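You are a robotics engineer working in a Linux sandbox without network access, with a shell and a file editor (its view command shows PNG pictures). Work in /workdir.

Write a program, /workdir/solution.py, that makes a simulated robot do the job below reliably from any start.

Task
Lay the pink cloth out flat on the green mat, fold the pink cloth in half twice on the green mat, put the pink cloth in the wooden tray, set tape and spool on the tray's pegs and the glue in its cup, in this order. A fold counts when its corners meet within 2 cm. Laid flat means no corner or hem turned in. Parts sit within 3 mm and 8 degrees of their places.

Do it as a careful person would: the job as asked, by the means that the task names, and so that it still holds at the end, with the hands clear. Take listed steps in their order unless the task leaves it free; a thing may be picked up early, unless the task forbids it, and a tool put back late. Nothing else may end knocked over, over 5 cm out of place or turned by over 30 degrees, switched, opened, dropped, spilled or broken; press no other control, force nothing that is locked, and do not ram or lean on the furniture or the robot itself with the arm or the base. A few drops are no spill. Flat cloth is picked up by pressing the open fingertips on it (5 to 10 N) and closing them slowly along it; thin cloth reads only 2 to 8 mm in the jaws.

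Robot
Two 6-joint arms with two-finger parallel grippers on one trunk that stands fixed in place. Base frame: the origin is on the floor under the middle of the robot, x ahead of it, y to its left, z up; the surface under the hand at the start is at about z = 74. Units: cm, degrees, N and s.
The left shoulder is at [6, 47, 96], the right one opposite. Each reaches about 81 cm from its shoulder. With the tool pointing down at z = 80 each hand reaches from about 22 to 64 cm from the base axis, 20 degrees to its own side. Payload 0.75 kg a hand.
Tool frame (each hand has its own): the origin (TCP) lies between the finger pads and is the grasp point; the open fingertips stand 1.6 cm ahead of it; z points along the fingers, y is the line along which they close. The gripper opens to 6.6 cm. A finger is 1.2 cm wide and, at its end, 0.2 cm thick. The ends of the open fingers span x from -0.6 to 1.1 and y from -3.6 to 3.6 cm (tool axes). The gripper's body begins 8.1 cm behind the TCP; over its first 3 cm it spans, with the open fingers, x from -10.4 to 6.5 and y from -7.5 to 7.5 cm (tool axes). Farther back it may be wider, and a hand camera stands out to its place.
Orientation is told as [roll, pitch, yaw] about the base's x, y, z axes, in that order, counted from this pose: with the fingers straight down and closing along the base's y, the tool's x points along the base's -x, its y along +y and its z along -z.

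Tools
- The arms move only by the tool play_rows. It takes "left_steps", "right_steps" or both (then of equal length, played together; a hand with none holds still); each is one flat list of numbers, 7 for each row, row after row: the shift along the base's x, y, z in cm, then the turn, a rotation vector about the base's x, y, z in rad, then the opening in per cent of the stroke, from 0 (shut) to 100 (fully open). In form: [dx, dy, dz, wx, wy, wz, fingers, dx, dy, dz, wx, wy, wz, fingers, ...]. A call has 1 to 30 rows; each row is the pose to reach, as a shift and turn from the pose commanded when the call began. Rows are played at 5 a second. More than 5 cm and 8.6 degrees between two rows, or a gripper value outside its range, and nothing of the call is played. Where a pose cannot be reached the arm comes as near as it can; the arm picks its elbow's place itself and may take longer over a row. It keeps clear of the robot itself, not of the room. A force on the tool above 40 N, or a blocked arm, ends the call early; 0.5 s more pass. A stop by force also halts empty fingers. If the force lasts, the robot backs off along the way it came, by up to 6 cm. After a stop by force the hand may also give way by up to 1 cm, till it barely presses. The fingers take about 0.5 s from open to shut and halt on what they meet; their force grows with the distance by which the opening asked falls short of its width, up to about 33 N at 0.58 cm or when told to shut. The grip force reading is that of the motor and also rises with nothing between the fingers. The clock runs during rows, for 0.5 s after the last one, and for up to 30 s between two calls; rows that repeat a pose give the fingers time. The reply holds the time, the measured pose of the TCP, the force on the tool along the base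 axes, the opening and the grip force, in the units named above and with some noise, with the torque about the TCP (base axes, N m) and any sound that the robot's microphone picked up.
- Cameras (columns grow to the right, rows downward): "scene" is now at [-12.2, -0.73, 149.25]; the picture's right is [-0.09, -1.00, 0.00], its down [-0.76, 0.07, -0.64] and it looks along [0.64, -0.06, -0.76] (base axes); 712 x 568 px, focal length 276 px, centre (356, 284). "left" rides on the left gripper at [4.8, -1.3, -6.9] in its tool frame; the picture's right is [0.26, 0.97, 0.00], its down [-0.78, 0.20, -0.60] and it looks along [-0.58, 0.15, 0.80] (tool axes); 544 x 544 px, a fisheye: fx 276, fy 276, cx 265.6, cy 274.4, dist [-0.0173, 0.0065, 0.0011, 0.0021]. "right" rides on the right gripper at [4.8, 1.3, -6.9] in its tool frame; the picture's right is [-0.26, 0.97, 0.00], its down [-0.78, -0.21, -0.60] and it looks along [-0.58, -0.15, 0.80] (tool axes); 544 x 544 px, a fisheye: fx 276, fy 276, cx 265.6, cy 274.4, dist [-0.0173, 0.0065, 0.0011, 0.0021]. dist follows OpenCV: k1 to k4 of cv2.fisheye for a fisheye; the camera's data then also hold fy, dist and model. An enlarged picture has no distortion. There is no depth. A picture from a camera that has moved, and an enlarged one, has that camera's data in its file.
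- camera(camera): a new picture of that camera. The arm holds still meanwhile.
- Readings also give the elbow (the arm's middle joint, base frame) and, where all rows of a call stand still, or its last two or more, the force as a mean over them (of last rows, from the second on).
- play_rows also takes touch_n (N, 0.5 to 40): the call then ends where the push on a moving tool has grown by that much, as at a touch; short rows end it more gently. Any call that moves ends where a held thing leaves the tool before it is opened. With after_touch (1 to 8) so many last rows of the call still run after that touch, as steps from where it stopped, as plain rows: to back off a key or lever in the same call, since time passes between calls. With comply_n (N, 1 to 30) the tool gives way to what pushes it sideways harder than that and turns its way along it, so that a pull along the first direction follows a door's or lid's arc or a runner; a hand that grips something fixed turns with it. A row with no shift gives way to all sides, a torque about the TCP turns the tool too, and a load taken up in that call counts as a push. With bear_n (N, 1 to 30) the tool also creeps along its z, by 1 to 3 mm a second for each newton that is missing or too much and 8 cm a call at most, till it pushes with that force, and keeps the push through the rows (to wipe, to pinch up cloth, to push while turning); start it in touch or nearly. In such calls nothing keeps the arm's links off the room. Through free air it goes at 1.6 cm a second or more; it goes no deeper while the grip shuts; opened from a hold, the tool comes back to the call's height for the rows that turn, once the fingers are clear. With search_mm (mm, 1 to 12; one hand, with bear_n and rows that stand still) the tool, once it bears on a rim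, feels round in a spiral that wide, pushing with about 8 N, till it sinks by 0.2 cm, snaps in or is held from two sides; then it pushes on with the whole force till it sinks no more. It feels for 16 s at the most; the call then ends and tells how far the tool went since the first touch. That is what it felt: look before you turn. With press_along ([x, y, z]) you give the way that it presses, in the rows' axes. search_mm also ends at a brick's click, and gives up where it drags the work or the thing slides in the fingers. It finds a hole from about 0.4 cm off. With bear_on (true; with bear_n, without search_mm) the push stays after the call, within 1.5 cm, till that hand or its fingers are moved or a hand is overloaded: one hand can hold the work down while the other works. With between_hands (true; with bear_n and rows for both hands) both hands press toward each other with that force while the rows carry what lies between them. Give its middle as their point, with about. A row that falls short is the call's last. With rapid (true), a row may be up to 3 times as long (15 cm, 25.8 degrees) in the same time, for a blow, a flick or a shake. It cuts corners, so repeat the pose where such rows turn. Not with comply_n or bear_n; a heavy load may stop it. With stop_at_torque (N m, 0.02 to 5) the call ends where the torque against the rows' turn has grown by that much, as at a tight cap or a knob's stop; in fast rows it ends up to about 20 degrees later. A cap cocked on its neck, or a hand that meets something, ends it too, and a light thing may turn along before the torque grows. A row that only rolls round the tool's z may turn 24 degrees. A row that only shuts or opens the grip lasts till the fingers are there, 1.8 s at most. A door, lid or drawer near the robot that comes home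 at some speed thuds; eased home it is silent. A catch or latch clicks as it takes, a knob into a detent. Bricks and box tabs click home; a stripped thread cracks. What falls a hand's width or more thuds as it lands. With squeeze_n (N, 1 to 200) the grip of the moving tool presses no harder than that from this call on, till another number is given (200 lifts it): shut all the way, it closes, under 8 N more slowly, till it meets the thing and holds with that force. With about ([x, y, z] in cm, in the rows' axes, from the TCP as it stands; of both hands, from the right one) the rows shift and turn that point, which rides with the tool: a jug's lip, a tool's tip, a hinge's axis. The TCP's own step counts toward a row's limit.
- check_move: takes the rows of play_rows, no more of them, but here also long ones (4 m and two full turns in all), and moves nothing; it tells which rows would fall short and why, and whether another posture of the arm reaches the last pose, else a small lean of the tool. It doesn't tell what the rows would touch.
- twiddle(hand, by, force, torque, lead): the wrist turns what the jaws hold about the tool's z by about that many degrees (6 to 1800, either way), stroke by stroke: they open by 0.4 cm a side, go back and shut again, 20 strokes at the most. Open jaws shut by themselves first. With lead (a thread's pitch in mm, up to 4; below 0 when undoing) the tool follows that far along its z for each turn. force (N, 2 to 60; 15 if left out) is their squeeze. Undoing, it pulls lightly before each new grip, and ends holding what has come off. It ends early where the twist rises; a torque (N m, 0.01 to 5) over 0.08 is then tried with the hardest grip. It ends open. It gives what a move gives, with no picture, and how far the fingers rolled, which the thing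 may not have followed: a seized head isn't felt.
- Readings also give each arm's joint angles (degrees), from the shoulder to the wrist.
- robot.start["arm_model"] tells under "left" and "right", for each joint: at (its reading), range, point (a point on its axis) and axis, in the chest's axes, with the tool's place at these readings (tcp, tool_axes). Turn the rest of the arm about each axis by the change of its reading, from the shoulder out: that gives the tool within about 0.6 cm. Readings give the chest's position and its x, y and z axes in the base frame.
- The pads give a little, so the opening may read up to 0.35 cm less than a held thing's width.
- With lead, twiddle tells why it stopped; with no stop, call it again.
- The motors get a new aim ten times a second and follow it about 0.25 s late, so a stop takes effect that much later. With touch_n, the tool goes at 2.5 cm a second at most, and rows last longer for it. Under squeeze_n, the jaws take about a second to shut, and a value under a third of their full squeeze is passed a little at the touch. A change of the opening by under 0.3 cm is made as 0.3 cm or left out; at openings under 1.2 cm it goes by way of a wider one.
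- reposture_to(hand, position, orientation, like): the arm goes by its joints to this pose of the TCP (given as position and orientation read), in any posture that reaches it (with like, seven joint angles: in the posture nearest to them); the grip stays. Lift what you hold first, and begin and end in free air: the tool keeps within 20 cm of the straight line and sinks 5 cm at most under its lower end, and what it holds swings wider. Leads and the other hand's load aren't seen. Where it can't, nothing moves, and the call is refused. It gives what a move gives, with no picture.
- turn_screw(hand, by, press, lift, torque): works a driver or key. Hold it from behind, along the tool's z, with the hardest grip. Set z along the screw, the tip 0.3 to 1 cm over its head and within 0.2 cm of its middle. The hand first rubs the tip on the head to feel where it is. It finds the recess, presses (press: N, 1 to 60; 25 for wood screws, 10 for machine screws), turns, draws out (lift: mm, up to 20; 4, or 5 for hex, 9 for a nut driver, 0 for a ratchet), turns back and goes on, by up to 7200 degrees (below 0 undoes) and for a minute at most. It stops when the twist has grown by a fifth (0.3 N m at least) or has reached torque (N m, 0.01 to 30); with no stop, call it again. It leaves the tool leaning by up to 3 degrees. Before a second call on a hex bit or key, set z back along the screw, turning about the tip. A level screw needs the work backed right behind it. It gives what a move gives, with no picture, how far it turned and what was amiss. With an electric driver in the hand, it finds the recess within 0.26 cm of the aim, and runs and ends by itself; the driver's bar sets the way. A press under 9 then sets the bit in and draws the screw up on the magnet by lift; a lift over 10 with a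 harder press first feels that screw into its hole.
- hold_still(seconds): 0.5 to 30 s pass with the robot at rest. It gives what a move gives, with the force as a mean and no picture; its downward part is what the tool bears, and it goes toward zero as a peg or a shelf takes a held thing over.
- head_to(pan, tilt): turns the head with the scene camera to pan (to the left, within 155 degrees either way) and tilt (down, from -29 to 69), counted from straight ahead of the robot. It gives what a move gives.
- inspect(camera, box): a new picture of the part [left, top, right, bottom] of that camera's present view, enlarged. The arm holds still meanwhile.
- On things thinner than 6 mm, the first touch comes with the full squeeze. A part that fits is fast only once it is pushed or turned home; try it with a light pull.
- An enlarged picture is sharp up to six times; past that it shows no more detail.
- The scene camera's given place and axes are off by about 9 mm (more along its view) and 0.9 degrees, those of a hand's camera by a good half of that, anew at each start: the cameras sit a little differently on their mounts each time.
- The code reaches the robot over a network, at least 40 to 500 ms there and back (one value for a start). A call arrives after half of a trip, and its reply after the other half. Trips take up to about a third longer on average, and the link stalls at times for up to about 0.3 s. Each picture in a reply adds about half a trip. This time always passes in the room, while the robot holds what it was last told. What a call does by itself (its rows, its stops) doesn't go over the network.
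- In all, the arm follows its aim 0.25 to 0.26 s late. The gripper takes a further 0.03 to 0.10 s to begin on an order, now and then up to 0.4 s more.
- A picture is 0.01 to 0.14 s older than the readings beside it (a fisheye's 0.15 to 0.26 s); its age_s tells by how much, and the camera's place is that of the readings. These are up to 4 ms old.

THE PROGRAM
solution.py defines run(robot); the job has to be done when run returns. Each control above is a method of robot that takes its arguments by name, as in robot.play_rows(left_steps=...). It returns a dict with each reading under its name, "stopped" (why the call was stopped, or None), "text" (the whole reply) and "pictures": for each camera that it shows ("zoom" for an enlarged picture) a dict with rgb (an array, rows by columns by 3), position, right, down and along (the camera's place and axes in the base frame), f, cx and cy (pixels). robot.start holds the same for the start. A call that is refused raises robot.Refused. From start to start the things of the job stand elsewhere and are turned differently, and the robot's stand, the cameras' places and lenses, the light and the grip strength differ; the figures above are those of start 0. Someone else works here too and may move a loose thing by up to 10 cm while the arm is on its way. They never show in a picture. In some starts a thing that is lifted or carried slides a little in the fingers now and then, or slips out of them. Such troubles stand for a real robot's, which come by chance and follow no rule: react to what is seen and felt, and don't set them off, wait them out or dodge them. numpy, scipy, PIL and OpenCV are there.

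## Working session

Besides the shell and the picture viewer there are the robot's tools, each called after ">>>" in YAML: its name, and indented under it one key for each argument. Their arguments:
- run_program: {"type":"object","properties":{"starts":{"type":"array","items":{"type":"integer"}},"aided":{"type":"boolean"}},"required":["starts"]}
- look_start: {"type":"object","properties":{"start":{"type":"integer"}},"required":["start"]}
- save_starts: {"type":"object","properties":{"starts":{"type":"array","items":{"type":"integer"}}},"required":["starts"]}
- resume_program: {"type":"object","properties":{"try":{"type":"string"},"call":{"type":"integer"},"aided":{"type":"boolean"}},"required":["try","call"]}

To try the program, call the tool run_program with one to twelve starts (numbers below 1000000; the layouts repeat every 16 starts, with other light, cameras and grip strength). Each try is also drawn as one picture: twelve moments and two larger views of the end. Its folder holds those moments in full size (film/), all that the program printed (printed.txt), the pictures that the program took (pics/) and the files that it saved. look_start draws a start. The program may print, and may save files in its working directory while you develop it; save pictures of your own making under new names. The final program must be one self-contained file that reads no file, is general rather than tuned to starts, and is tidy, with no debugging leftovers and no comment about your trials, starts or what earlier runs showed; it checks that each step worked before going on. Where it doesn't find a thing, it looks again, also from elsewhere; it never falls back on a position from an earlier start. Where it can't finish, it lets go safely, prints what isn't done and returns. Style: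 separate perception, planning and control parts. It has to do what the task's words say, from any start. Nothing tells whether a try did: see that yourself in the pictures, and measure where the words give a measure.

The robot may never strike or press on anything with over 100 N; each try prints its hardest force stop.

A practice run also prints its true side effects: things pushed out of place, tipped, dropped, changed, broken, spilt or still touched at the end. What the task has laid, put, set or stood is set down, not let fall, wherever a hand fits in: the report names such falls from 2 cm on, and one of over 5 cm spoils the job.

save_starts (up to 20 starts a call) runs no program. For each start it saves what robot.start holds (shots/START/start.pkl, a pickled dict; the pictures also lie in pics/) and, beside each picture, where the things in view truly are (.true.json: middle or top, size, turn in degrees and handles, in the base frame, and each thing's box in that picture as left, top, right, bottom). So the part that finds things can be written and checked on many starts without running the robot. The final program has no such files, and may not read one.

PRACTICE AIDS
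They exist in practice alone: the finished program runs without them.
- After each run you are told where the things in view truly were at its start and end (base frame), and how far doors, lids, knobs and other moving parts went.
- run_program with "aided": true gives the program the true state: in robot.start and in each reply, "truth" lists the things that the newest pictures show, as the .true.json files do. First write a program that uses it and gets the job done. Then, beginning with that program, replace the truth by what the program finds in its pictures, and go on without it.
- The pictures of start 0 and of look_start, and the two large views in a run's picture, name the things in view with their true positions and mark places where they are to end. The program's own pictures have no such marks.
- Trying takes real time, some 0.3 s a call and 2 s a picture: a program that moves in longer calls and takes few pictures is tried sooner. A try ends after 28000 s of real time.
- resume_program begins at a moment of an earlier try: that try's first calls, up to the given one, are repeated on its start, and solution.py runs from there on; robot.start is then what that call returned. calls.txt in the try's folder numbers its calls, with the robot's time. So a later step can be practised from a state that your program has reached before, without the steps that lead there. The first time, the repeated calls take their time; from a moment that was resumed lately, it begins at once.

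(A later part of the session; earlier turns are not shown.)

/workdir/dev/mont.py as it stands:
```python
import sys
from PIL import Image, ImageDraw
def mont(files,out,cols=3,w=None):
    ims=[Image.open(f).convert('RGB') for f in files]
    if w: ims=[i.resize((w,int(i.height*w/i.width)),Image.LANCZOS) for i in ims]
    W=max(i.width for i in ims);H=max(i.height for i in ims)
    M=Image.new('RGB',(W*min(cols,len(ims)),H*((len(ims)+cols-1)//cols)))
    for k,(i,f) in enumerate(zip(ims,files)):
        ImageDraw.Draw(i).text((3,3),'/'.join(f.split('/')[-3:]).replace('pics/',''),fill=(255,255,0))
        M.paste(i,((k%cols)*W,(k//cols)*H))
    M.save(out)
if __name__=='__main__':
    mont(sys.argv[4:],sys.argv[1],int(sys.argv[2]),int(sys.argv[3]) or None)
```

```bash
cd /workdir; grep -n "folded?\|overhangs\|HELD\|goal\|corner d\|STAGE take_\|STAGE turn\|layers\|folding\|starting" runs/161_start28/log.txt | cut -c1-260 | head -70
```

```text
60:[142 338s]   overhangs [array([2.44, 1.83]), array([1.92, 1.55])]
61:[143 338s]   HELD shut d027_shut.jpg corner-tips [-1.6  2.   1.7] [-2.  -1.2  1.2] tips [31.2  4.   1.1] [ 32.1 -24.2   0.9] far [64.1  8.6  0. ] [ 64.6 -25.9   0. ] [0.15, 0.15]
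62:[143 338s] STAGE turn_over [0.15, 0.15]
64:[147 348s]    corner d029_corner.jpg moved [ 0.26 -0.13] err [-0.24  0.25]
65:[148 348s]    corner d030_corner.jpg moved [0.28 0.27] err [ 0.09 -0.07]
66:[150 352s]    goal [55.52 -8.43] 4.92 30.54
67:[151 352s]   HELD down  corner-tips [1.2 1.7 1.8] [ 0.7 -0.9  1.2] tips [54.2  6.7  1.7] [ 56.9 -23.6   1.9] far [56.3  9.1  0. ] [ 58.6 -24.6   0. ] [0.15, 0.15]
74:[162 372s]   folded? 1 flaw 0.86 rough 0.01 cover 0.501 sides [17.45 35.26 17.96 35.02] diag [39.26 39.44] dents [0.08 0.1  0.05 0.63] cham [0.72 0.29 0.31 0.69] ext 19.3 mid [48.8  -8.64] TRUE gap 1.0 far-near L [-0.2  0.1  0. ] R [-0.2  1.   0. ]
75:[162 372s] STAGE turn_strip [0.0, 0.0]
77:[169 395s]   folded? 1 flaw 0.31 rough 0.01 cover 0.495 sides [35.26 17.22 35.09 17.32] diag [39.31 39.06] dents [0.26 0.15 0.14 0.16] cham [0.48 0.56 0.22 0.28] ext 21.0 mid [46.75 -3.27] TRUE gap 0.9 far-near L [-0.2 -0.2  0. ] R [-0.9 -0.1  0. ]
78:[169 395s] STAGE take_open_corner [0.0, 0.0]
86:[186 430s]   layers depth 1.35
87:[187 432s] folding: a layer is not in the hand
89:[192 443s]   folded? 1 flaw 0.85 rough 0.01 cover 0.503 sides [35.95 17.33 35.3  17.33] diag [39.25 39.98] dents [0.15 0.21 0.07 0.17] cham [0.36 0.59 0.07 0.17] ext 23.2 mid [44.63 -3.48] TRUE gap 0.7 far-near L [-0.1 -0.3 -0.1] R [-0.6 -0.3 -0.1]
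90:[192 443s] STAGE take_open_corner [1.43, 6.23]
98:[208 476s]   layers depth -3.31
99:[209 479s] STAGE take_creased_corner [0.15, 6.23]
106:[225 512s]   overhangs [array([2.79, 1.13]), array([2.38, 1.85])]
107:[226 512s]   HELD shut d048_shut.jpg corner-tips [-2.4  1.5 -0.1] [-2.4  1.5  0.8] tips [28.5  1.4  0.9] [28.2 -9.8  1.1] far [60.   4.5  0. ] [60.2  4.7  0. ] [0.15, 0.19]
108:[226 512s] STAGE turn_over [0.15, 0.19]
110:[230 522s]    corner d050_corner.jpg moved [-0.03 -0.45] err [ 0.09 -0.45]
111:[231 522s]    corner d051_corner.jpg moved [0.3  0.06] err [  3.47 -14.98]
112:[233 527s]    goal [50.89 -3.78] 3.41 13.59
113:[234 527s]   HELD down  corner-tips [2.5 0.1 0.9] [1.8 1.2 1.4] tips [50.4  2.7  1.8] [ 51.1 -10.4   1.8] far [52.6  4.8  0. ] [53.   4.9  0.1] [0.19, 0.19]
117:[245 546s]   folded? 2 flaw 6.12 rough 0.02 cover 0.287 sides [14.48 17.64 20.7  23.22] diag [24.2  29.03] dents [0.1  0.28 0.08 1.73] cham [1.49 0.34 0.11 2.73] ext 14.9 mid [47.13 -5.71] TRUE gap 9.5 far-near L [-0.3 -1.3  0. ] R [-0.5  0.1  0. ] L-R [ 5
118:[245 546s] starting over with the cloth: the cloth does not lie true after 2 folds
175:[368 856s]   overhangs [array([2.03, 2.38]), array([2.9 , 1.73])]
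176:[369 856s]   HELD shut d082_shut.jpg corner-tips [-1.8  2.6  1.3] [-3.  -1.   1.3] tips [30.7  5.7  1. ] [ 31.4 -21.6   1. ] far [63.4  9.8  0. ] [ 63.4 -24.8   0.7] [0.15, 0.15]
177:[369 856s] STAGE turn_over [0.15, 0.15]
179:[373 866s]    corner d084_corner.jpg moved [ 0.35 -0.3 ] err [-0.3 -0. ]
180:[374 866s]    corner d085_corner.jpg moved [ 0.25 -0.05] err [ 0.45 -0.44]
181:[376 870s]    goal [54.07 -8.33] 0.24 29.85
182:[377 870s]   HELD down  corner-tips [1.3 1.5 2. ] [ 1.2 -1.2  1.4] tips [54.   6.5  1.7] [ 54.1 -23.3   1.7] far [55.7  9.8  0. ] [ 56.2 -24.4   0.7] [0.15, 0.15]
189:[388 890s]   folded? 1 flaw 0.67 rough 0.01 cover 0.502 sides [17.77 35.1  17.42 35.05] diag [39.3  39.18] dents [0.02 0.15 0.08 0.37] cham [0.94 0.39 0.32 0.34] ext 19.8 mid [47.3  -7.86] TRUE gap 0.9 far-near L [-0.5  0.7  0. ] R [ 0.1  0.5 -0.1]
190:[388 890s] STAGE turn_strip [0.0, 0.0]
192:[395 914s]   folded? 1 flaw 0.40 rough 0.01 cover 0.499 sides [35.23 17.44 35.5  17.16] diag [39.41 39.32] dents [0.33 0.06 0.08 0.1 ] cham [0.25 0.65 0.41 0.12] ext 21.2 mid [46.87 -3.17] TRUE gap 0.8 far-near L [-0.7 -0.3 -0.1] R [-0.4  0.1  0. ]
193:[395 914s] STAGE take_open_corner [0.0, 0.0]
201:[412 957s]   layers depth 0.91
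202:[413 960s] folding: a layer is not in the hand
204:[418 970s]   folded? 1 flaw 0.38 rough 0.01 cover 0.491 sides [34.55 16.92 35.48 17.34] diag [39.27 38.68] dents [0.21 0.17 0.19 0.16] cham [0.46 0.34 0.43 0.18] ext 21.6 mid [46.4  -3.14] TRUE gap 2.1 far-near L [ 0.   2.1 -0.1] R [ 0.6 -0.6  0.1]
205:[418 970s] STAGE take_open_corner [1.43, 6.2]
213:[434 1003s]   layers depth -2.03
214:[435 1006s] folding: a layer is not in the hand
216:[440 1016s]   folded? 1 flaw 1.17 rough 0.03 cover 0.488 sides [33.   17.38 35.74 17.35] diag [39.2  37.75] dents [0.28 0.16 0.2  0.12] cham [ 0.42 -0.07  0.73  0.37] ext 22.4 mid [45.29 -3.17] TRUE gap 1.5 far-near L [-0.4  0.8 -0.7] R [ 1.2 -0.8  0.3]
217:[440 1016s] STAGE take_open_corner [1.4, 6.2]
226:[459 1054s]   layers depth -3.52
227:[460 1057s] STAGE take_creased_corner [0.15, 6.2]
234:[476 1098s]   overhangs [array([3.14, 1.55]), array([3.98, 1.91])]
235:[477 1098s]   HELD shut d108_shut.jpg corner-tips [-2.5  1.9 -0.1] [-2.2  0.7  1.2] tips [28.2  1.7  0.8] [29.9 -9.2  0.9] far [59.7  3.5  0.7] [58.4  4.4  0.5] [0.15, 0.19]
236:[477 1098s] STAGE turn_over [0.15, 0.19]
238:[481 1109s]    corner d110_corner.jpg moved [-0.49 -0.89] err [ 0.49 -0.46]
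239:[482 1109s]    corner d111_corner.jpg moved [0.25 0.02] err [ -0.4  -15.08]
240:[484 1114s]    goal [ 44.12 -10.23] -17.69 13.06
241:[485 1114s]   HELD down  corner-tips [ 2.5 -0.5  1.4] [2.3 0.  1. ] tips [45.4 -4.3  1.8] [ 41.9 -16.1   1.9] far [48.5 -2.7  0.7] [47.  -1.5  0.5] [0.19, 0.22]
244:[497 1135s]   folded? 2 flaw 28.87 rough 0.46 cover 0.436 sides [13.06 25.77 22.78 45.97] diag [30.58 46.07] dents [1.26 1.17 1.21 0.35] cham [ 0.76  1.19 -0.61  4.7 ] ext 59.8 mid [ 46.58 -51.1 ] TRUE gap 17.3 far-near L [ 3.8 -0.6 -3.6] R [1.1 1.5 0. ] L
245:[497 1135s] starting over with the cloth: the cloth does not lie true after 2 folds
```

```bash
cd /workdir; ls runs/161_start28 | grep -E "d04[89]|d05[0-9]|d10[89]|d11" ; python3 dev/mont.py /tmp/m.png 4 480 runs/161_start28/d048*.jpg runs/161_start28/d049*.jpg runs/161_start28/d05[0-6]*.jpg runs/161_start28/d108*.jpg runs/161_start28/d109*.jpg runs/161_start28/d11[0-5]*.jpg
```

```text
d048_shut.jpg
d049_scene.jpg
d050_corner.jpg
d051_corner.jpg
d052_uniron.jpg
d053_ironed.jpg
d054_zoom.jpg
d055_scene.jpg
d056_scene.jpg
d057_mouth.jpg
d058_scene.jpg
d059_mouth.jpg
d108_shut.jpg
d109_scene.jpg
d110_corner.jpg
d111_corner.jpg
d112_uniron.jpg
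d113_ironed.jpg
d114_zoom.jpg
d115_scene.jpg
d116_scene.jpg
d117_scene.jpg
d118_scene.jpg
```

View /tmp/m.png

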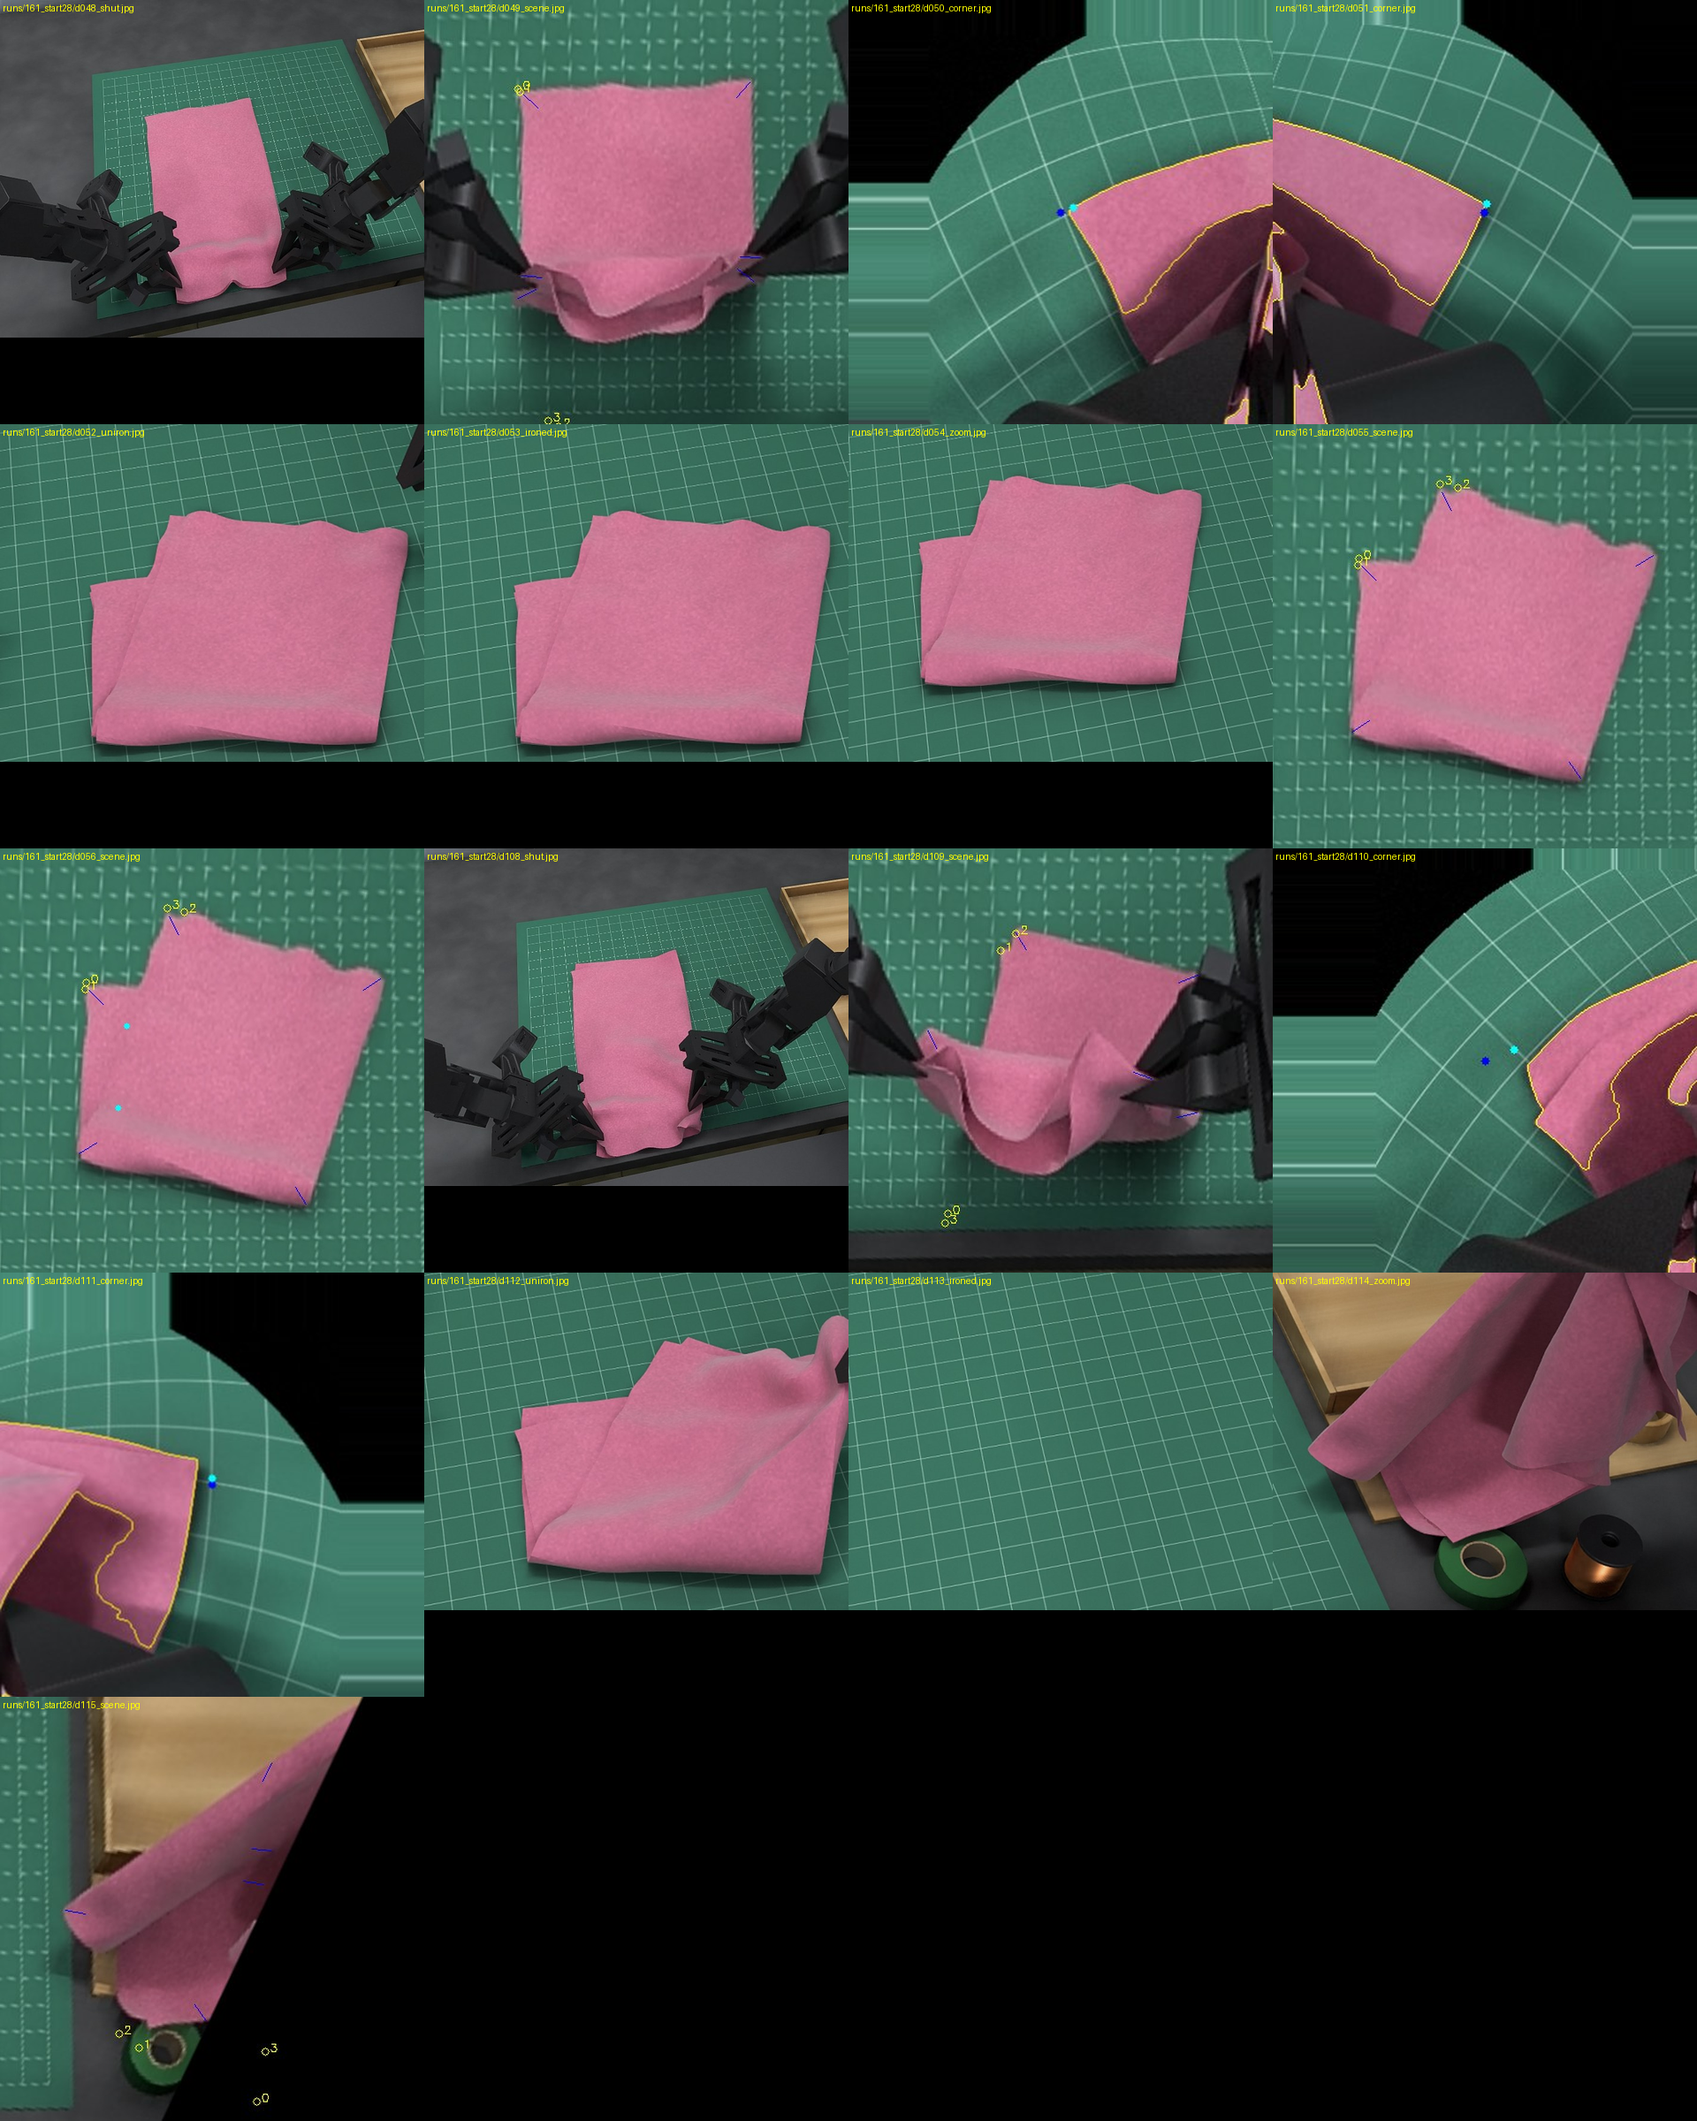

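```bash
cd /workdir; sed -n 99,118p runs/161_start28/log.txt | cut -c1-220; grep -nE "^ *(23[2-9]|24[0-3]|48[4-9]|49[0-5])\b" runs/161_start28/calls.txt | cut -c1-330
```

```text
[209 479s] STAGE take_creased_corner [0.15, 6.23]
[213 492s]      gathered ['r'] (1.7, 8.0, 0.8) [array([0.39, 0.02, 0.11])]
[216 499s]      mouth d045_mouth.jpg aside -1.1 depth -0.3 shadow 0.58
[218 504s]      slid [('r', 42, array([-0.06, -0.05,  0.49]))]
[219 504s]      bite right d046_bite.jpg cover 0.1 tail 5.0 true tail 6.5 out -13.6 z 0.9 tipz 0.50 want 2.00
[221 507s]      bite right d047_bite.jpg cover 0.9 tail 4.2 true tail 3.7 out -13.3 z 1.7 tipz 0.69 want 2.00
[224 512s]   take [('right', 'B+45/2', array([ 33.45, -10.86]), 92, 0, 0.4)] -> True [0.15, 0.19]
[225 512s]   overhangs [array([2.79, 1.13]), array([2.38, 1.85])]
[226 512s]   HELD shut d048_shut.jpg corner-tips [-2.4  1.5 -0.1] [-2.4  1.5  0.8] tips [28.5  1.4  0.9] [28.2 -9.8  1.1] far [60.   4.5  0. ] [60.2  4.7  0. ] [0.15, 0.19]
[226 512s] STAGE turn_over [0.15, 0.19]
[228 517s]   look d049_scene.jpg cover 0.25 [[52.1, 5.0, 74.3], [51.9, 4.8, 74.3], [26.7, 1.9, 91.5], [27.1, 2.7, 91.9]] 0.37
[230 522s]    corner d050_corner.jpg moved [-0.03 -0.45] err [ 0.09 -0.45]
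[231 522s]    corner d051_corner.jpg moved [0.3  0.06] err [  3.47 -14.98]
[233 527s]    goal [50.89 -3.78] 3.41 13.59
[234 527s]   HELD down  corner-tips [2.5 0.1 0.9] [1.8 1.2 1.4] tips [50.4  2.7  1.8] [ 51.1 -10.4   1.8] far [52.6  4.8  0. ] [53.   4.9  0.1] [0.19, 0.19]
[242 546s]   IRON left d052_uniron.jpg d053_ironed.jpg 0 from tips [3.26 1.54 0.  ] moved [0. 0. 0.] pressed [1.22 1.44 0.3 ]
[242 546s]   IRON left d052_uniron.jpg d053_ironed.jpg 1 from tips [2.76 1.64 0.  ] moved [0. 0. 0.] pressed [1.22 1.44 0.3 ]
[245 546s]   look d055_scene.jpg cover 0.29 [[53.0, 4.2, 74.3], [52.5, 4.3, 74.3], [58.3, -3.2, 74.3], [58.6, -1.9, 74.3]] 0.30
[245 546s]   folded? 2 flaw 6.12 rough 0.02 cover 0.287 sides [14.48 17.64 20.7  23.22] diag [24.2  29.03] dents [0.1  0.28 0.08 1.73] cham [1.49 0.34 0.11 2.73] ext 14.9 mid [47.13 -5.71] TRUE gap 9.5 far-near L [-0.3 -
[245 546s] starting over with the cloth: the cloth does not lie true after 2 folds
232:232 525.1 s play_rows
233:233 526.6 s play_rows
234:234 527.0 s inspect
235:235 529.1 s play_rows
236:236 531.6 s play_rows
237:237 532.0 s inspect
238:238 535.5 s play_rows
239:239 538.2 s play_rows
240:240 542.5 s play_rows
241:241 546.4 s play_rows
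242:242 546.8 s inspect
243:243 547.3 s inspect
484:484 1113.5 s play_rows
485:485 1113.9 s inspect
486:486 1116.5 s play_rows
487:487 1119.1 s play_rows
488:488 1119.4 s inspect
489:489 1123.2 s play_rows
490:490 1126.0 s play_rows
491:491 1130.3 s play_rows
492:492 1134.6 s play_rows
493:493 1134.9 s inspect
494:494 1135.5 s inspect
495:495 1136.1 s inspect
```

```bash
cd /workdir; cat src/60_control.py
```

```text
# ======================================================================== control

class Rig:
    """Moves the hands in true coordinates and takes calibrated pictures."""

    def __init__(self, robot):
        self.robot, self.reply = robot, robot.start
        self.arms = {side: Arm(side, robot.start) for side in SIDES}
        self.lag = {side: np.zeros(6) for side in SIDES}
        self.opening = {side: STROKE for side in SIDES}
        self.empty = {side: 0.0 for side in SIDES}
        self.aim = {}
        for side, arm in self.arms.items():
            p, R = arm.read_pose(robot.start)
            self.aim[side] = Place(p + R @ TIPS, bearing(-R[:, 0]))
        self.scene = View(robot.start["pictures"]["scene"])
        self.mat = self.tray = None
        self.standing = {}

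    # ---- readings

    def haste(self):
        """The share that has been used of the time allowed for the cloth."""
        return self.reply["t"] / CLOTH_TIME

    def joints(self, side):
        arm = self.arms[side]
        return arm.inverse(*arm.read_pose(self.reply))

    def pose(self, side):
        return self.arms[side].true_pose(self.joints(side))

    def place(self, side):
        return self.aim[side]._replace(p=self.tips(side))

    def tips(self, side):
        p, R = self.pose(side)
        return p + R @ TIPS

    def lower_tip(self, side):
        p, R = self.pose(side)
        return p + R @ TIPS - R[:, 1] * np.sign(R[2, 1]) * self.width(side) / 2

    def width(self, side):
        return self.reply[side + "_width"]

    # ---- pictures

    def scene_view(self, points):
        """An enlarged picture of the scene camera that shows these points."""
        pixels = self.scene.pixels(points)
        size = np.array(self.scene.rgb.shape[1::-1])
        box = np.r_[np.clip(pixels.min(0), 0, size - 20), np.clip(pixels.max(0), 20, size)]
        reply = self.robot.inspect(camera="scene", box=[int(v) for v in box])
        return View(reply["pictures"]["zoom"]).posed(self.scene.p, self.scene.R)

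    def table_view(self, centre, half, height=5.0):
        half = np.broadcast_to(half, 2)
        return self.scene_view([at(centre[:2] + half * [i, j], z) for i in (-1, 1) for j in (-1, 1)
                                for z in (TABLE_Z, TABLE_Z + height)])

    def hand_view(self, side, learn=False):
        """A hand camera's picture; with learn, the mat in it also refines the arm's model."""
        arm = self.arms[side]
        view = View(self.robot.camera(camera=side)["pictures"][side])
        if learn:
            guess = arm.corrected(view)
            located = locate_on_mat(guess, self.mat)
            if located and (len(arm.sightings) < 3 or norm(located.p - guess.p) < 1.0):
                if len(arm.tip_rays) < 5 and self.width(side) > STROKE - 0.1:
                    arm.learn_fingertips(view)
                arm.learn(view, located)
        return arm.corrected(view)

    def survey(self):
        """Finds the tray, to the right of the mat, and the feet of the parts; the right hand is to be parked."""
        centre = self.mat.to_base([0.0, -38.0])
        for half in ((28.0, 30.0), (36.0, 42.0)):
            view = self.table_view(centre, half, 10.0)
            tray = find_tray(view, centre)
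            if tray is not None:
                break
            self.go("right", self.rest_place("right").moved([-6.0, -14.0, 6.0]))
        else:
            raise Trouble("the tray is not in view")
        self.tray, self.standing = tray, {}
        for part in PARTS:
            self.spot(view, part, tray.to_base([-14.0, 0.0]), 32.0)

    def spot(self, view, part, centre, half):
        """Notes where a part stands, if this view shows it on the table, the mat or the tray."""
        foot = find_part(view, part, centre, half)
        if foot is None or self.level_at(foot) != TABLE_Z:
            foot = find_part(view, part, centre, half, TRAY_Z) if foot is None else foot
            foot = None if foot is None else find_part(view, part, foot, 2.0, self.level_at(foot))
        if foot is not None:
            self.standing[part] = foot

    def level_at(self, xy):
        x, y = self.tray.to_local(xy)
        if TRAY_NEAR - 1.0 < x < TRAY_HALF and abs(y) < TRAY_HALF + 1.0:
            return TRAY_Z
        return MAT_Z if np.abs(self.mat.to_local(xy)).max() < MAT_HALF else TABLE_Z

    def room(self, side):
        return Room(self.arms[side], self.tray, self.standing, self.tips(OTHER[side]))

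    # ---- motion

    def _leg(self, starts, ends, speed):
        """Joint readings for the rows of one straight leg, the same number for each hand."""
        turns = {s: self.arms[s].way_round(starts[s], ends[s]) for s in ends}
        size = max(max(norm(ends[s].p - starts[s].p), abs(turns[s]) / 3,
                       norm(np.subtract(ends[s][2:], starts[s][2:])) / 3) for s in ends)
        count = 2 + int(size / 1.5)
        tracks, effort = {}, np.full(count - 1, 1e-6)
        for side, end in ends.items():
            tracks[side] = self.arms[side].track(starts[side], end, turns[side], count)
            p, R = self.arms[side].forward(tracks[side])
            angles = np.linalg.norm(turn_vector(R[1:] @ R[:-1].transpose(0, 2, 1)), axis=1)
            effort = np.max([effort, np.linalg.norm(np.diff(p, axis=0), axis=1) / speed, np.degrees(angles) / 6.8], 0)
        run = np.r_[0.0, np.cumsum(effort)]
        marks = np.linspace(0.0, run[-1], math.ceil(run[-1]) + 1)
        return {s: np.array([np.interp(marks, run, joint) for joint in t.T]).T for s, t in tracks.items()}

    def _commands(self, side, track):
        """Commanded joints for a track, led ahead of it by each joint's friction band."""
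        now = self.joints(side)
        fade = np.clip(1.0 - np.arange(len(track)) / min(len(track) - 1, 6), 0.0, 1.0)[:, None]
        track = track + fade * (now - track[0])
        lags, anchor = [self.lag[side]], now.copy()
        for q in track[1:]:
            moves = np.abs(q - anchor) > 0.001
            lags.append(np.where(moves, np.sign(q - anchor) * Arm.FRICTION, lags[-1]))
            anchor[moves] = q[moves]
        self.lag[side] = lags[-1]
        return track + np.array(lags)

    def follow(self, paths, speed=3.6, settle=0, opening=None, may_stop=False, **options):
        """Moves one or both hands through lists of places; speed is in cm a row."""
        starts, legs = {side: self.place(side) for side in paths}, []
        for ends in zip(*paths.values()):
            ends = dict(zip(paths, ends))
            legs.append(self._leg(starts, ends, speed))
            starts = ends
        poses = {}
        for side in paths:
            track = np.vstack([legs[0][side][:1]] + [leg[side][1:] for leg in legs])
            poses[side] = self._commands(side, track)
            self.aim[side] = starts[side]
            if opening is not None:
                self.opening[side] = opening
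        while self._too_long(poses).any():
            gaps = np.nonzero(self._too_long(poses))[0]
            poses = {s: np.insert(q, gaps + 1, (q[gaps] + q[gaps + 1]) / 2, 0) for s, q in poses.items()}
        poses = {s: self.arms[s].forward(np.vstack([q] + [q[-1:]] * settle)) for s, q in poses.items()}
        count = len(next(iter(poses.values()))[0]) - 1
        bounds = np.linspace(0, count, math.ceil(count / 30) + 1).round().astype(int)
        for first, last in zip(bounds[:-1], bounds[1:]):
            rows = {side: np.c_[p[first + 1:last + 1] - p[first], turn_vector(R[first + 1:last + 1] @ R[first].T),
                                np.full(last - first, self.opening[side])] for side, (p, R) in poses.items()}
            stopped = self.play(rows, **options)
            if stopped:
                for side in paths:
                    self.lag[side] = np.zeros(6)
                    self.aim[side] = self.place(side)._replace(heading=bearing(self.pose(side)[1][:, 1]) - 90.0)
                if may_stop:
                    return stopped
                raise Trouble(stopped)
        return None

    def _too_long(self, commands):
        long = False
        for side, q in commands.items():
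            p, R = self.arms[side].forward(q)
            turns = np.linalg.norm(turn_vector(R[1:] @ R[:-1].transpose(0, 2, 1)), axis=1)
            long = long | (np.linalg.norm(np.diff(p, axis=0), axis=1) > 4.9) | (np.degrees(turns) > 8.4)
        return long

    def play(self, rows, **options):
        """Plays rows whose last column is the opening in cm; returns why it stopped, if it did."""
        scale = [1, 1, 1, 1, 1, 1, 100.0 / STROKE]
        steps = {side + "_steps": [round(float(v), 5) for v in (np.asarray(r) * scale).ravel()]
                 for side, r in rows.items()}
        self.reply = self.robot.play_rows(**steps, **options)
        return self.reply["stopped"]

    def go(self, side, *places, **options):
        return self.follow({side: places}, **options)

    def reach(self, side, place, tolerance, tries=3, speed=2.0):
        """Goes to a place and corrects until the hand is there."""
        for _ in range(tries):
            if norm(self.tips(side) - place.p) < tolerance:
                break
            self.go(side, place, settle=1, speed=speed)

    def home_in(self, places, tolerance, slack=0.0):
        """Comes down to places the same way each time, so that the joints' friction repeats, till they are met.

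        Up to slack is borne in other directions than that in which the fingers close.
        """
        def is_met(side, place):
            miss = self.tips(side) - place.p
            return abs(miss[:2] @ toward(place.heading + 90.0)) < tolerance and norm(miss) < max(tolerance, slack)

        for _ in range(4):
            backs = {side: at(0.8 * toward(self.arms[side].azimuth(p.p) + 140.0), 1.1) for side, p in places.items()}
            self.follow({side: [p.moved(backs[side])._replace(roll=p.roll + 1.5), p] for side, p in places.items()},
                        speed=0.7, settle=1)
            places = {side: place for side, place in places.items() if not is_met(side, place)}
            if not places:
                break

    def sink(self, side, depth, **options):
        """Goes slowly straight down, with no allowance for joints that turn round."""
        depths = np.linspace(0.0, depth, 2 + int(depth / 0.2))[1:]
        return self.play({side: [[0, 0, -d, 0, 0, 0, self.opening[side]] for d in depths]}, **options)

    def fingers(self, sides, *openings, **options):
        """Works the fingers through these openings while the hands stand still."""
        for side in sides:
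            self.opening[side] = openings[-1]
        return self.play({side: [[0, 0, 0, 0, 0, 0, w] for w in openings] for side in sides}, **options)

    def rest_place(self, side):
        p = at(self.arms[side].shoulder[:2] + 27.0 * toward(-SIGN[side] * 8.0), 102.0)
        return Place(p, self.arms[side].azimuth(p))

    def way_up(self, side, z):
        """Places that lift a hand to at least this height, and then to where it can turn clear of the other one."""
        start, away = self.place(side), (self.tips(side) - self.tips(OTHER[side]))[:2]
        top = self.arms[side].upright(start).at_height(max(start.p[2], z))
        return [start.at_height(min(start.p[2] + 4.0, top.p[2])), top.moved(at(unit(away) * np.clip(27.0 - norm(away), 0.0, 8.0), 0.0))]

    def park(self, *sides):
        """Lifts open hands and takes them out of the scene camera's way."""
        paths = {side: self.way_up(side, 86.0) + [self.rest_place(side)] for side in sides
                 if norm(self.tips(side) - self.rest_place(side).p) > 2.0}
        if paths:
            self.follow(paths, may_stop=True)
        for side in paths:
            twist, bend = self.reply[side + "_joint angles"][4:6]
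            if abs(twist) > 60.0 or bend < 20.0 or norm(self.tips(side) - self.rest_place(side).p) > 5.0:
                self.untangle(side)

    def untangle(self, side):
        """Brings an arm that has stuck, or whose wrist has turned over, to its rest place in its usual posture."""
        rest = self.rest_place(side)
        self.go(side, self.place(side).at_height(max(self.tips(side)[2], 97.0)), may_stop=True)
        self.reply = self.robot.reposture_to(hand=side, position=[float(v) for v in rest.p + TIP_AHEAD * UP],
                                             orientation=[0.0, 0.0, rest.heading],
                                             like=list(self.robot.start[side + "_joint angles"]))
        self.lag[side], self.aim[side] = np.zeros(6), rest

    def gather(self, sides, opening, force):
        """Presses the open fingertips on the table and closes them slowly along it."""
        width = self.opening[sides[0]]
        closing = np.linspace(width, opening, 1 + math.ceil((width - opening) / 0.9))
        if self.fingers(sides, *[width] * 11, *closing, opening, opening, bear_n=force, press_along=DOWNWARD):
            self.fingers(sides, opening, opening)

    def shut(self, *sides):
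        if self.fingers(sides, 0.0):
            self.fingers(sides, 0.0)

    def holds(self, side):
        return self.opening[side] == 0.0 and self.width(side) > self.empty[side] + 0.105

    def let_go_safely(self):
        """Lowers what the hands hold until it is borne, opens them and takes them away."""
        try:
            for side in SIDES:
                if self.holds(side):
                    self.go(side, self.place(side).at_height(TABLE_Z + 1.5), speed=1.0, touch_n=8.0, may_stop=True)
            self.fingers(SIDES, STROKE)
            self.park(*SIDES)
        except (Trouble, self.robot.Refused) as trouble:
            print("could not take the hands away:", trouble)

    # ---- calibration

    def calibrate(self):
        """Ties the scene camera and both arms to the mat, whose lines give true poses."""
        self.follow({side: [self.rest_place(side)] for side in SIDES}, opening=0.0, settle=3)
        self.empty = {side: self.width(side) for side in SIDES}
        self.scene = View(self.robot.camera(camera="scene")["pictures"]["scene"])
        mat = find_mat(self.scene)
        if mat is None:
            raise Trouble("the mat is not in view")
        view = self.table_view(mat.origin, MAT_HALF + 4.0, 0.0)
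        mat = find_mat(view) or mat
        fit = fit_grid(view, mat.yaw, rough=False)
        if fit is not None:
            R, phase, height = fit
            view = view.posed(at(view.p, MAT_Z + height), turn("z", mat.yaw) @ R)
            mat = mat._replace(origin=(find_mat(view) or mat).origin)
            mat = mat._replace(origin=mat.to_base(wrap(mat.to_local(view.p) - phase, 2.0)))
            self.scene = self.scene.posed(view.p, view.R)
        self.mat = mat
        near = ((-15, 16, 86, 0), (-14, 17, 82, 55), (6, 17, 83, -10), (-3, 15, 79, -45), (-3, 4, 84, -35))
        turns = {"left": (0, 1, 2, 3, 4), "right": (4, 3, 2, 1, 0)}
        for step in range(len(near)):
            paths = {}
            for side in SIDES:
                x, y, z, spin = near[turns[side][step]]
                p = at(mat.to_base([x, SIGN[side] * y]), z)
                paths[side] = [Place(p, self.arms[side].azimuth(p) + SIGN[side] * spin)]
            self.follow(paths, opening=STROKE, settle=2)
            for side in SIDES:
                self.hand_view(side, learn=True)
        if min(len(arm.sightings) for arm in self.arms.values()) < 2:
            raise Trouble("the hand cameras do not see the mat")
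        self.park(*SIDES)
        self.survey()
```

```bash
cd /workdir; for s in 16 18 21 23 28; do echo == $s; awk '/STAGE take_creased/{p=1} p{print} /folded\? 2/{p=0}' runs/161_start$s/log.txt | grep -v "look d\|corner d" | cut -c1-250 | sed 's/cover 0.2.*TRUE/TRUE/'; done | head -120
```

```text
== 16
[227 471s] STAGE take_creased_corner [0.18, 6.22]
[231 484s]      gathered ['r'] (1.7, 8.0, 0.8) [array([0.15, 0.03, 0.2 ])]
[234 491s]      mouth d049_mouth.jpg aside -1.0 depth -0.3 shadow 0.56
[236 496s]      slid [('r', 44, array([-0.27,  0.01,  0.39]))]
[237 496s]      bite right d050_bite.jpg cover 0.1 tail 5.3 true tail 6.7 out -13.2 z 2.4 tipz 0.40 want 2.00
[239 499s]      bite right d051_bite.jpg cover 0.1 tail 4.8 true tail 3.8 out -12.9 z 2.4 tipz 0.72 want 2.00
[242 503s]   take [('right', 'B+45/4', array([ 33.25, -11.18]), 94, 0, 0.3)] -> True [0.18, 0.18]
[243 503s]   overhangs [array([2.88, 1.51]), array([3.35, 0.5 ])]
[244 503s]   HELD shut d052_shut.jpg corner-tips [-2.2  1.4  1.3] [-2.7  1.3  1.4] tips [27.   0.4  1.1] [26.8 -9.9  1.2] far [58.9  4.5  0. ] [57.9  5.   0.7] [0.18, 0.18]
[244 503s] STAGE turn_over [0.18, 0.18]
[251 517s]    goal [48.8  -4.25] -0.62 14.58
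[252 517s]   HELD down  corner-tips [1.7 1.1 1.9] [1.9 1.4 2. ] tips [48.8  2.8  1.8] [ 48.5 -11.4   1.8] far [51.3  4.9  0. ] [50.6  5.4  0.8] [0.22, 0.18]
[259 535s]   IRON left d056_uniron.jpg d057_ironed.jpg 0 from tips [2.87 2.34 0.  ] moved [ 0.1 -0.1  0. ] pressed [1.24 1.3  0.55]
[259 535s]   IRON left d056_uniron.jpg d057_ironed.jpg 1 from tips [2.27 2.84 0.1 ] moved [ 0.1 -0.1  0. ] pressed [1.24 1.3  0.55]
[259 535s]   IRON left d056_uniron.jpg d057_ironed.jpg 2 from tips [2.17 2.84 0.2 ] moved [ 0.1 -0.1  0. ] pressed [1.24 1.3  0.55]
[259 535s]   IRON left d056_uniron.jpg d057_ironed.jpg 3 from tips [2.67 2.64 0.3 ] moved [ 0.4 -0.1 -0.3] pressed [1.24 1.3  0.55]
[262 535s]   folded? 2 flaw 0.75 rough 0.03 TRUE gap 0.9 far-near L [ 0.8 -0.2 -0.2] R [ 0.6 -0.5 -0.1] L
== 18
[252 560s] STAGE take_creased_corner [0.23, 0.0]
[256 573s]      gathered ['r'] (1.7, 8.0, 0.8) [array([0.42, 0.57, 0.21])]
[259 580s]      mouth d059_mouth.jpg aside -0.3 depth -0.0 shadow 0.57
[261 584s]      slid [('r', 28, array([-0.09, -0.03,  0.5 ]))]
[262 584s]      bite right d060_bite.jpg cover 0.1 tail 4.1 true tail 4.1 out -13.4 z 2.7 tipz 0.50 want 2.00
[264 587s]      bite right d061_bite.jpg cover 0.4 tail 3.4 true tail 2.2 out -13.1 z 2.7 tipz 0.55 want 2.00
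[267 591s]   take [('right', 'B+36/-10', array([34.14, -9.21]), 80, 0, 0.7)] -> True [0.23, 0.2]
[268 591s]   overhangs [array([2.8 , 2.06]), array([2.15, 0.93])]
[269 591s]   HELD shut d062_shut.jpg corner-tips [-1.7  2.2  1.5] [-1.5  2.3  1.8] tips [33.2  3.4  1.1] [30.1 -6.6  0.8] far [65.6 -0.2  0. ] [65.4 -0.2  0.1] [0.23, 0.2]
[269 591s] STAGE turn_over [0.23, 0.2]
[276 606s]    goal [53.23 -7.68] -10.42 13.64
[277 606s]   HELD down  corner-tips [1.9 1.3 1.9] [1.3 1.7 1.7] tips [54.5 -1.1  1.9] [ 51.9 -14.2   1.7] far [57.3  0.9  0. ] [57.1  1.   0.1] [0.2, 0.2]
[285 626s]   IRON left d066_uniron.jpg d067_ironed.jpg 0 from tips [2.72 2.07 0.  ] moved [ 0.1 -0.1  0. ] pressed [1.48 1.19 0.57]
[285 626s]   IRON left d066_uniron.jpg d067_ironed.jpg 1 from tips [4.02 0.37 0.  ] moved [ 0.9 -0.9  0. ] pressed [1.48 1.19 0.57]
[285 626s]   IRON left d066_uniron.jpg d067_ironed.jpg 2 from tips [2.52 1.57 0.4 ] moved [ 0.6 -0.8 -0.1] pressed [1.48 1.19 0.57]
[285 626s]   IRON left d066_uniron.jpg d067_ironed.jpg 3 from tips [2.62 2.07 0.1 ] moved [ 0.1 -0.1  0. ] pressed [1.48 1.19 0.57]
[288 626s]   folded? 2 flaw 1.53 rough 0.03 TRUE gap 3.3 far-near L [ 1.8 -1.3 -0.3] R [ 0.1  0.  -0.1] L
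== 21
[234 478s] STAGE take_creased_corner [0.2, 0.0]
[238 490s]      gathered ['r'] (1.7, 8.0, 0.8) [array([0.04, 0.23, 0.22])]
[241 496s]      mouth d046_mouth.jpg aside 0.6 depth 0.3 shadow 0.51
[243 501s]      slid [('r', 32, array([-0.01, -0.12,  0.43]))]
[244 501s]      bite right d047_bite.jpg cover 0.4 tail 6.4 true tail 5.4 out -12.0 z 1.3 tipz 0.43 want 2.00
[246 503s]      bite right d048_bite.jpg cover 1.4 tail 3.4 true tail 2.6 out -11.7 z 1.3 tipz 0.47 want 2.00
[249 507s]   take [('right', 'B+36/-5', array([34.68, -9.44]), 85, 0, 1.3)] -> True [0.2, 0.22]
[250 507s]   overhangs [array([2.41, 1.55]), array([1.95, 1.57])]
[251 507s]   HELD shut d049_shut.jpg corner-tips [-1.9  0.4  0.1] [-1.8  1.3  1.3] tips [30.2  3.7  1.2] [28.6 -7.1  1.1] far [62.4  2.6  0.2] [62.2  3.4  0.2] [0.2, 0.22]
[251 507s] STAGE turn_over [0.2, 0.22]
[258 518s]    goal [54.14 -5.2 ] -5.10 13.28
[259 518s]   HELD down  corner-tips [ 1.5 -0.   0.6] [1.3 1.3 1.5] tips [54.5  1.   1.8] [ 53.4 -11.5   1.7] far [56.5  2.4  0.1] [56.4  3.1  0.2] [0.22, 0.2]
[267 535s]   IRON left d053_uniron.jpg d054_ironed.jpg 0 from tips [2.81 0.98 0.7 ] moved [ 0.3 -0.1 -0.5] pressed [1.28 1.18 0.49]
[267 535s]   IRON left d053_uniron.jpg d054_ironed.jpg 1 from tips [2.01 1.58 0.  ] moved [ 0.2 -0.1  0. ] pressed [1.28 1.18 0.49]
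[267 535s]   IRON left d053_uniron.jpg d054_ironed.jpg 2 from tips [2.01 2.18 0.  ] moved [0.1 0.  0. ] pressed [1.28 1.18 0.49]
[267 535s]   IRON left d053_uniron.jpg d054_ironed.jpg 3 from tips [2.91 2.18 0.3 ] moved [-0.2  0.  -0.1] pressed [1.28 1.18 0.49]
[270 535s]   folded? 2 flaw 1.10 rough 0.01 TRUE gap 1.7 far-near L [ 0.4 -1.3  0. ] R [ 0.1 -0.7  0. ] L
== 23
[264 562s] STAGE take_creased_corner [0.21, 6.21]
[268 576s]      gathered ['r'] (1.7, 8.0, 0.8) [array([ 0.06, -0.1 ,  0.17])]
[271 583s]      mouth d053_mouth.jpg aside -0.5 depth -0.2 shadow 0.42
[273 588s]      slid [('r', 38, array([0.02, 0.19, 0.75]))]
[274 588s]      bite right d054_bite.jpg cover 0.1 tail 4.5 true tail 3.3 out -12.4 z 1.5 tipz 0.75 want 2.00
[276 590s]      bite right d055_bite.jpg cover 0.1 tail 2.2 true tail 0.8 out -12.4 z 1.5 tipz 0.53 want 2.00
[279 594s]   take [('right', 'B+45/0', array([ 33.43, -10.05]), 89, 0, 0.3)] -> False [0.21, 0.0]
[286 612s]      gathered ['r'] (1.7, 8.0, 0.8) [array([-0.18,  0.13,  0.16])]
[289 619s]      mouth d057_mouth.jpg aside 0.2 depth -0.1 shadow 0.74
[291 624s]      slid [('r', 38, array([-0.06,  0.57,  0.73]))]
[292 624s]      bite right d058_bite.jpg cover 0.1 tail 0.5 true tail 4.1 out -11.9 z 1.3 tipz 0.73 want 2.00
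[294 626s]      bite right d059_bite.jpg cover 0.2 tail 3.5 true tail 1.6 out -12.3 z 1.3 tipz 0.41 want 2.00
[297 635s]   take [('right', 'B+45/0', array([ 35.23, -10.2 ]), 89, 0, 0.3)] -> True [0.21, 0.23]
[298 635s]   overhangs [array([2.88, 1.91]), array([2.95, 1.36])]
[299 635s]   HELD shut d060_shut.jpg corner-tips [-1.2  0.8  0.3] [-2.7  1.6  1.8] tips [30.3  2.3  1. ] [29.3 -8.   1.2] far [61.7  2.2  0. ] [60.8  2.2  0.1] [0.21, 0.23]
[299 635s] STAGE turn_over [0.21, 0.23]
[306 646s]    goal [49.4  -5.88] -8.88 12.96
[307 646s]   HELD down  corner-tips [0.9 0.1 0.7] [2.  1.3 2. ] tips [50.3  0.2  1.8] [ 48.3 -12.    1.8] far [53.1  2.3  0. ] [52.5  2.6  0.1] [0.2, 0.23]
[315 664s]   IRON left d064_uniron.jpg d065_ironed.jpg 0 from tips [2.7  2.12 0.  ] moved [ 0.1 -0.1  0. ] pressed [1.69 1.45 0.59]
[315 664s]   IRON left d064_uniron.jpg d065_ironed.jpg 1 from tips [1.4  0.82 0.4 ] moved [0.  0.1 0. ] pressed [1.69 1.45 0.59]
[315 664s]   IRON left d064_uniron.jpg d065_ironed.jpg 2 from tips [2.5  2.52 0.  ] moved [ 0.1 -0.1  0. ] pressed [1.69 1.45 0.59]
[315 664s]   IRON left d064_uniron.jpg d065_ironed.jpg 3 from tips [2.1  2.62 0.1 ] moved [0. 0. 0.] pressed [1.69 1.45 0.59]
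[318 664s]   folded? 2 flaw 0.66 rough 0.02 TRUE gap 2.0 far-near L [-1.2 -1.5  0.4] R [ 0.7 -0.6 -0.1] L
== 28
[209 479s] STAGE take_creased_corner [0.15, 6.23]
[213 492s]      gathered ['r'] (1.7, 8.0, 0.8) [array([0.39, 0.02, 0.11])]
[216 499s]      mouth d045_mouth.jpg aside -1.1 depth -0.3 shadow 0.58
[218 504s]      slid [('r', 42, array([-0.06, -0.05,  0.49]))]
[219 504s]      bite right d046_bite.jpg cover 0.1 tail 5.0 true tail 6.5 out -13.6 z 0.9 tipz 0.50 want 2.00
[221 507s]      bite right d047_bite.jpg cover 0.9 tail 4.2 true tail 3.7 out -13.3 z 1.7 tipz 0.69 want 2.00
[224 512s]   take [('right', 'B+45/2', array([ 33.45, -10.86]), 92, 0, 0.4)] -> True [0.15, 0.19]
[225 512s]   overhangs [array([2.79, 1.13]), array([2.38, 1.85])]
[226 512s]   HELD shut d048_shut.jpg corner-tips [-2.4  1.5 -0.1] [-2.4  1.5  0.8] tips [28.5  1.4  0.9] [28.2 -9.8  1.1] far [60.   4.5  0. ] [60.2  4.7  0. ] [0.15, 0.19]
[226 512s] STAGE turn_over [0.15, 0.19]
[233 527s]    goal [50.89 -3.78] 3.41 13.59
[234 527s]   HELD down  corner-tips [2.5 0.1 0.9] [1.8 1.2 1.4] tips [50.4  2.7  1.8] [ 51.1 -10.4   1.8] far [52.6  4.8  0. ] [53.   4.9  0.1] [0.19, 0.19]
[242 546s]   IRON left d052_uniron.jpg d053_ironed.jpg 0 from tips [3.26 1.54 0.  ] moved [0. 0. 0.] pressed [1.22 1.44 0.3 ]
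[242 546s]   IRON left d052_uniron.jpg d053_ironed.jpg 1 from tips [2.76 1.64 0.  ] moved [0. 0. 0.] pressed [1.22 1.44 0.3 ]
[245 546s]   folded? 2 flaw 6.12 rough 0.02 TRUE gap 9.5 far-near L [-0.3 -1.3  0. ] R [-0.5  0.1  0. ] L
[460 1057s] STAGE take_creased_corner [0.15, 6.2]
[464 1074s]      gathered ['r'] (1.7, 8.0, 0.8) [array([-0.24,  0.07,  0.09])]
[467 1081s]      mouth d105_mouth.jpg aside -0.0 depth -1.0 shadow 0.08
[469 1087s]      slid [('r', 38, array([ 0.08, -0.09,  0.51]))]
[470 1087s]      bite right d106_bite.jpg cover 0.1 tail 0.7 true tail 5.2 out -12.9 z 2.1 tipz 0.51 want 2.00
[472 1089s]      bite right d107_bite.jpg cover 0.1 tail 0.6 true tail 4.1 out -12.6 z 2.1 tipz 0.50 want 2.00
[475 1098s]   take [('right', 'B+36/0', array([ 33.02, -10.11]), 90, 0, 0.7)] -> True [0.15, 0.19]
[476 1098s]   overhangs [array([3.14, 1.55]), array([3.98, 1.91])]
[477 1098s]   HELD shut d108_shut.jpg corner-tips [-2.5  1.9 -0.1] [-2.2  0.7  1.2] tips [28.2  1.7  0.8] [29.9 -9.2  0.9] far [59.7  3.5  0.7] [58.4  4.4  0.5] [0.15, 0.19]
[477 1098s] STAGE turn_over [0.15, 0.19]
[484 1114s]    goal [ 44.12 -10.23] -17.69 13.06
[485 1114s]   HELD down  corner-tips [ 2.5 -0.5  1.4] [2.3 0.  1. ] tips [45.4 -4.3  1.8] [ 41.9 -16.1   1.9] far [48.5 -2.7  0.7] [47.  -1.5  0.5] [0.19, 0.22]
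[497 1135s]   folded? 2 flaw 28.87 rough 0.46 cover 0.436 sides [13.06 25.77 22.78 45.97] diag [30.58 46.07] dents [1.26 1.17 1.21 0.35] cham [ 0.76  1.19 -0.61  4.7 ] ext 59.8 mid [ 46.58 -51.1 ] TRUE gap 17.3 far-near L [ 3.8 -0.6 -3.6] R [1.1 1.5 
```

```bash
cd /workdir; R=runs/161_start; python3 dev/mont.py /tmp/m.png 6 320 ${R}28/d04[5-7]*.jpg ${R}28/d10[5-7]*.jpg ${R}16/d049*.jpg ${R}16/d05[01]*.jpg ${R}18/d059*.jpg ${R}18/d06[01]*.jpg ${R}21/d04[6-8]*.jpg ${R}23/d05[3-5]*.jpg ${R}23/d05[7-9]*.jpg ${R}18/d06[678]*.jpg
```

```text
(no output)
```

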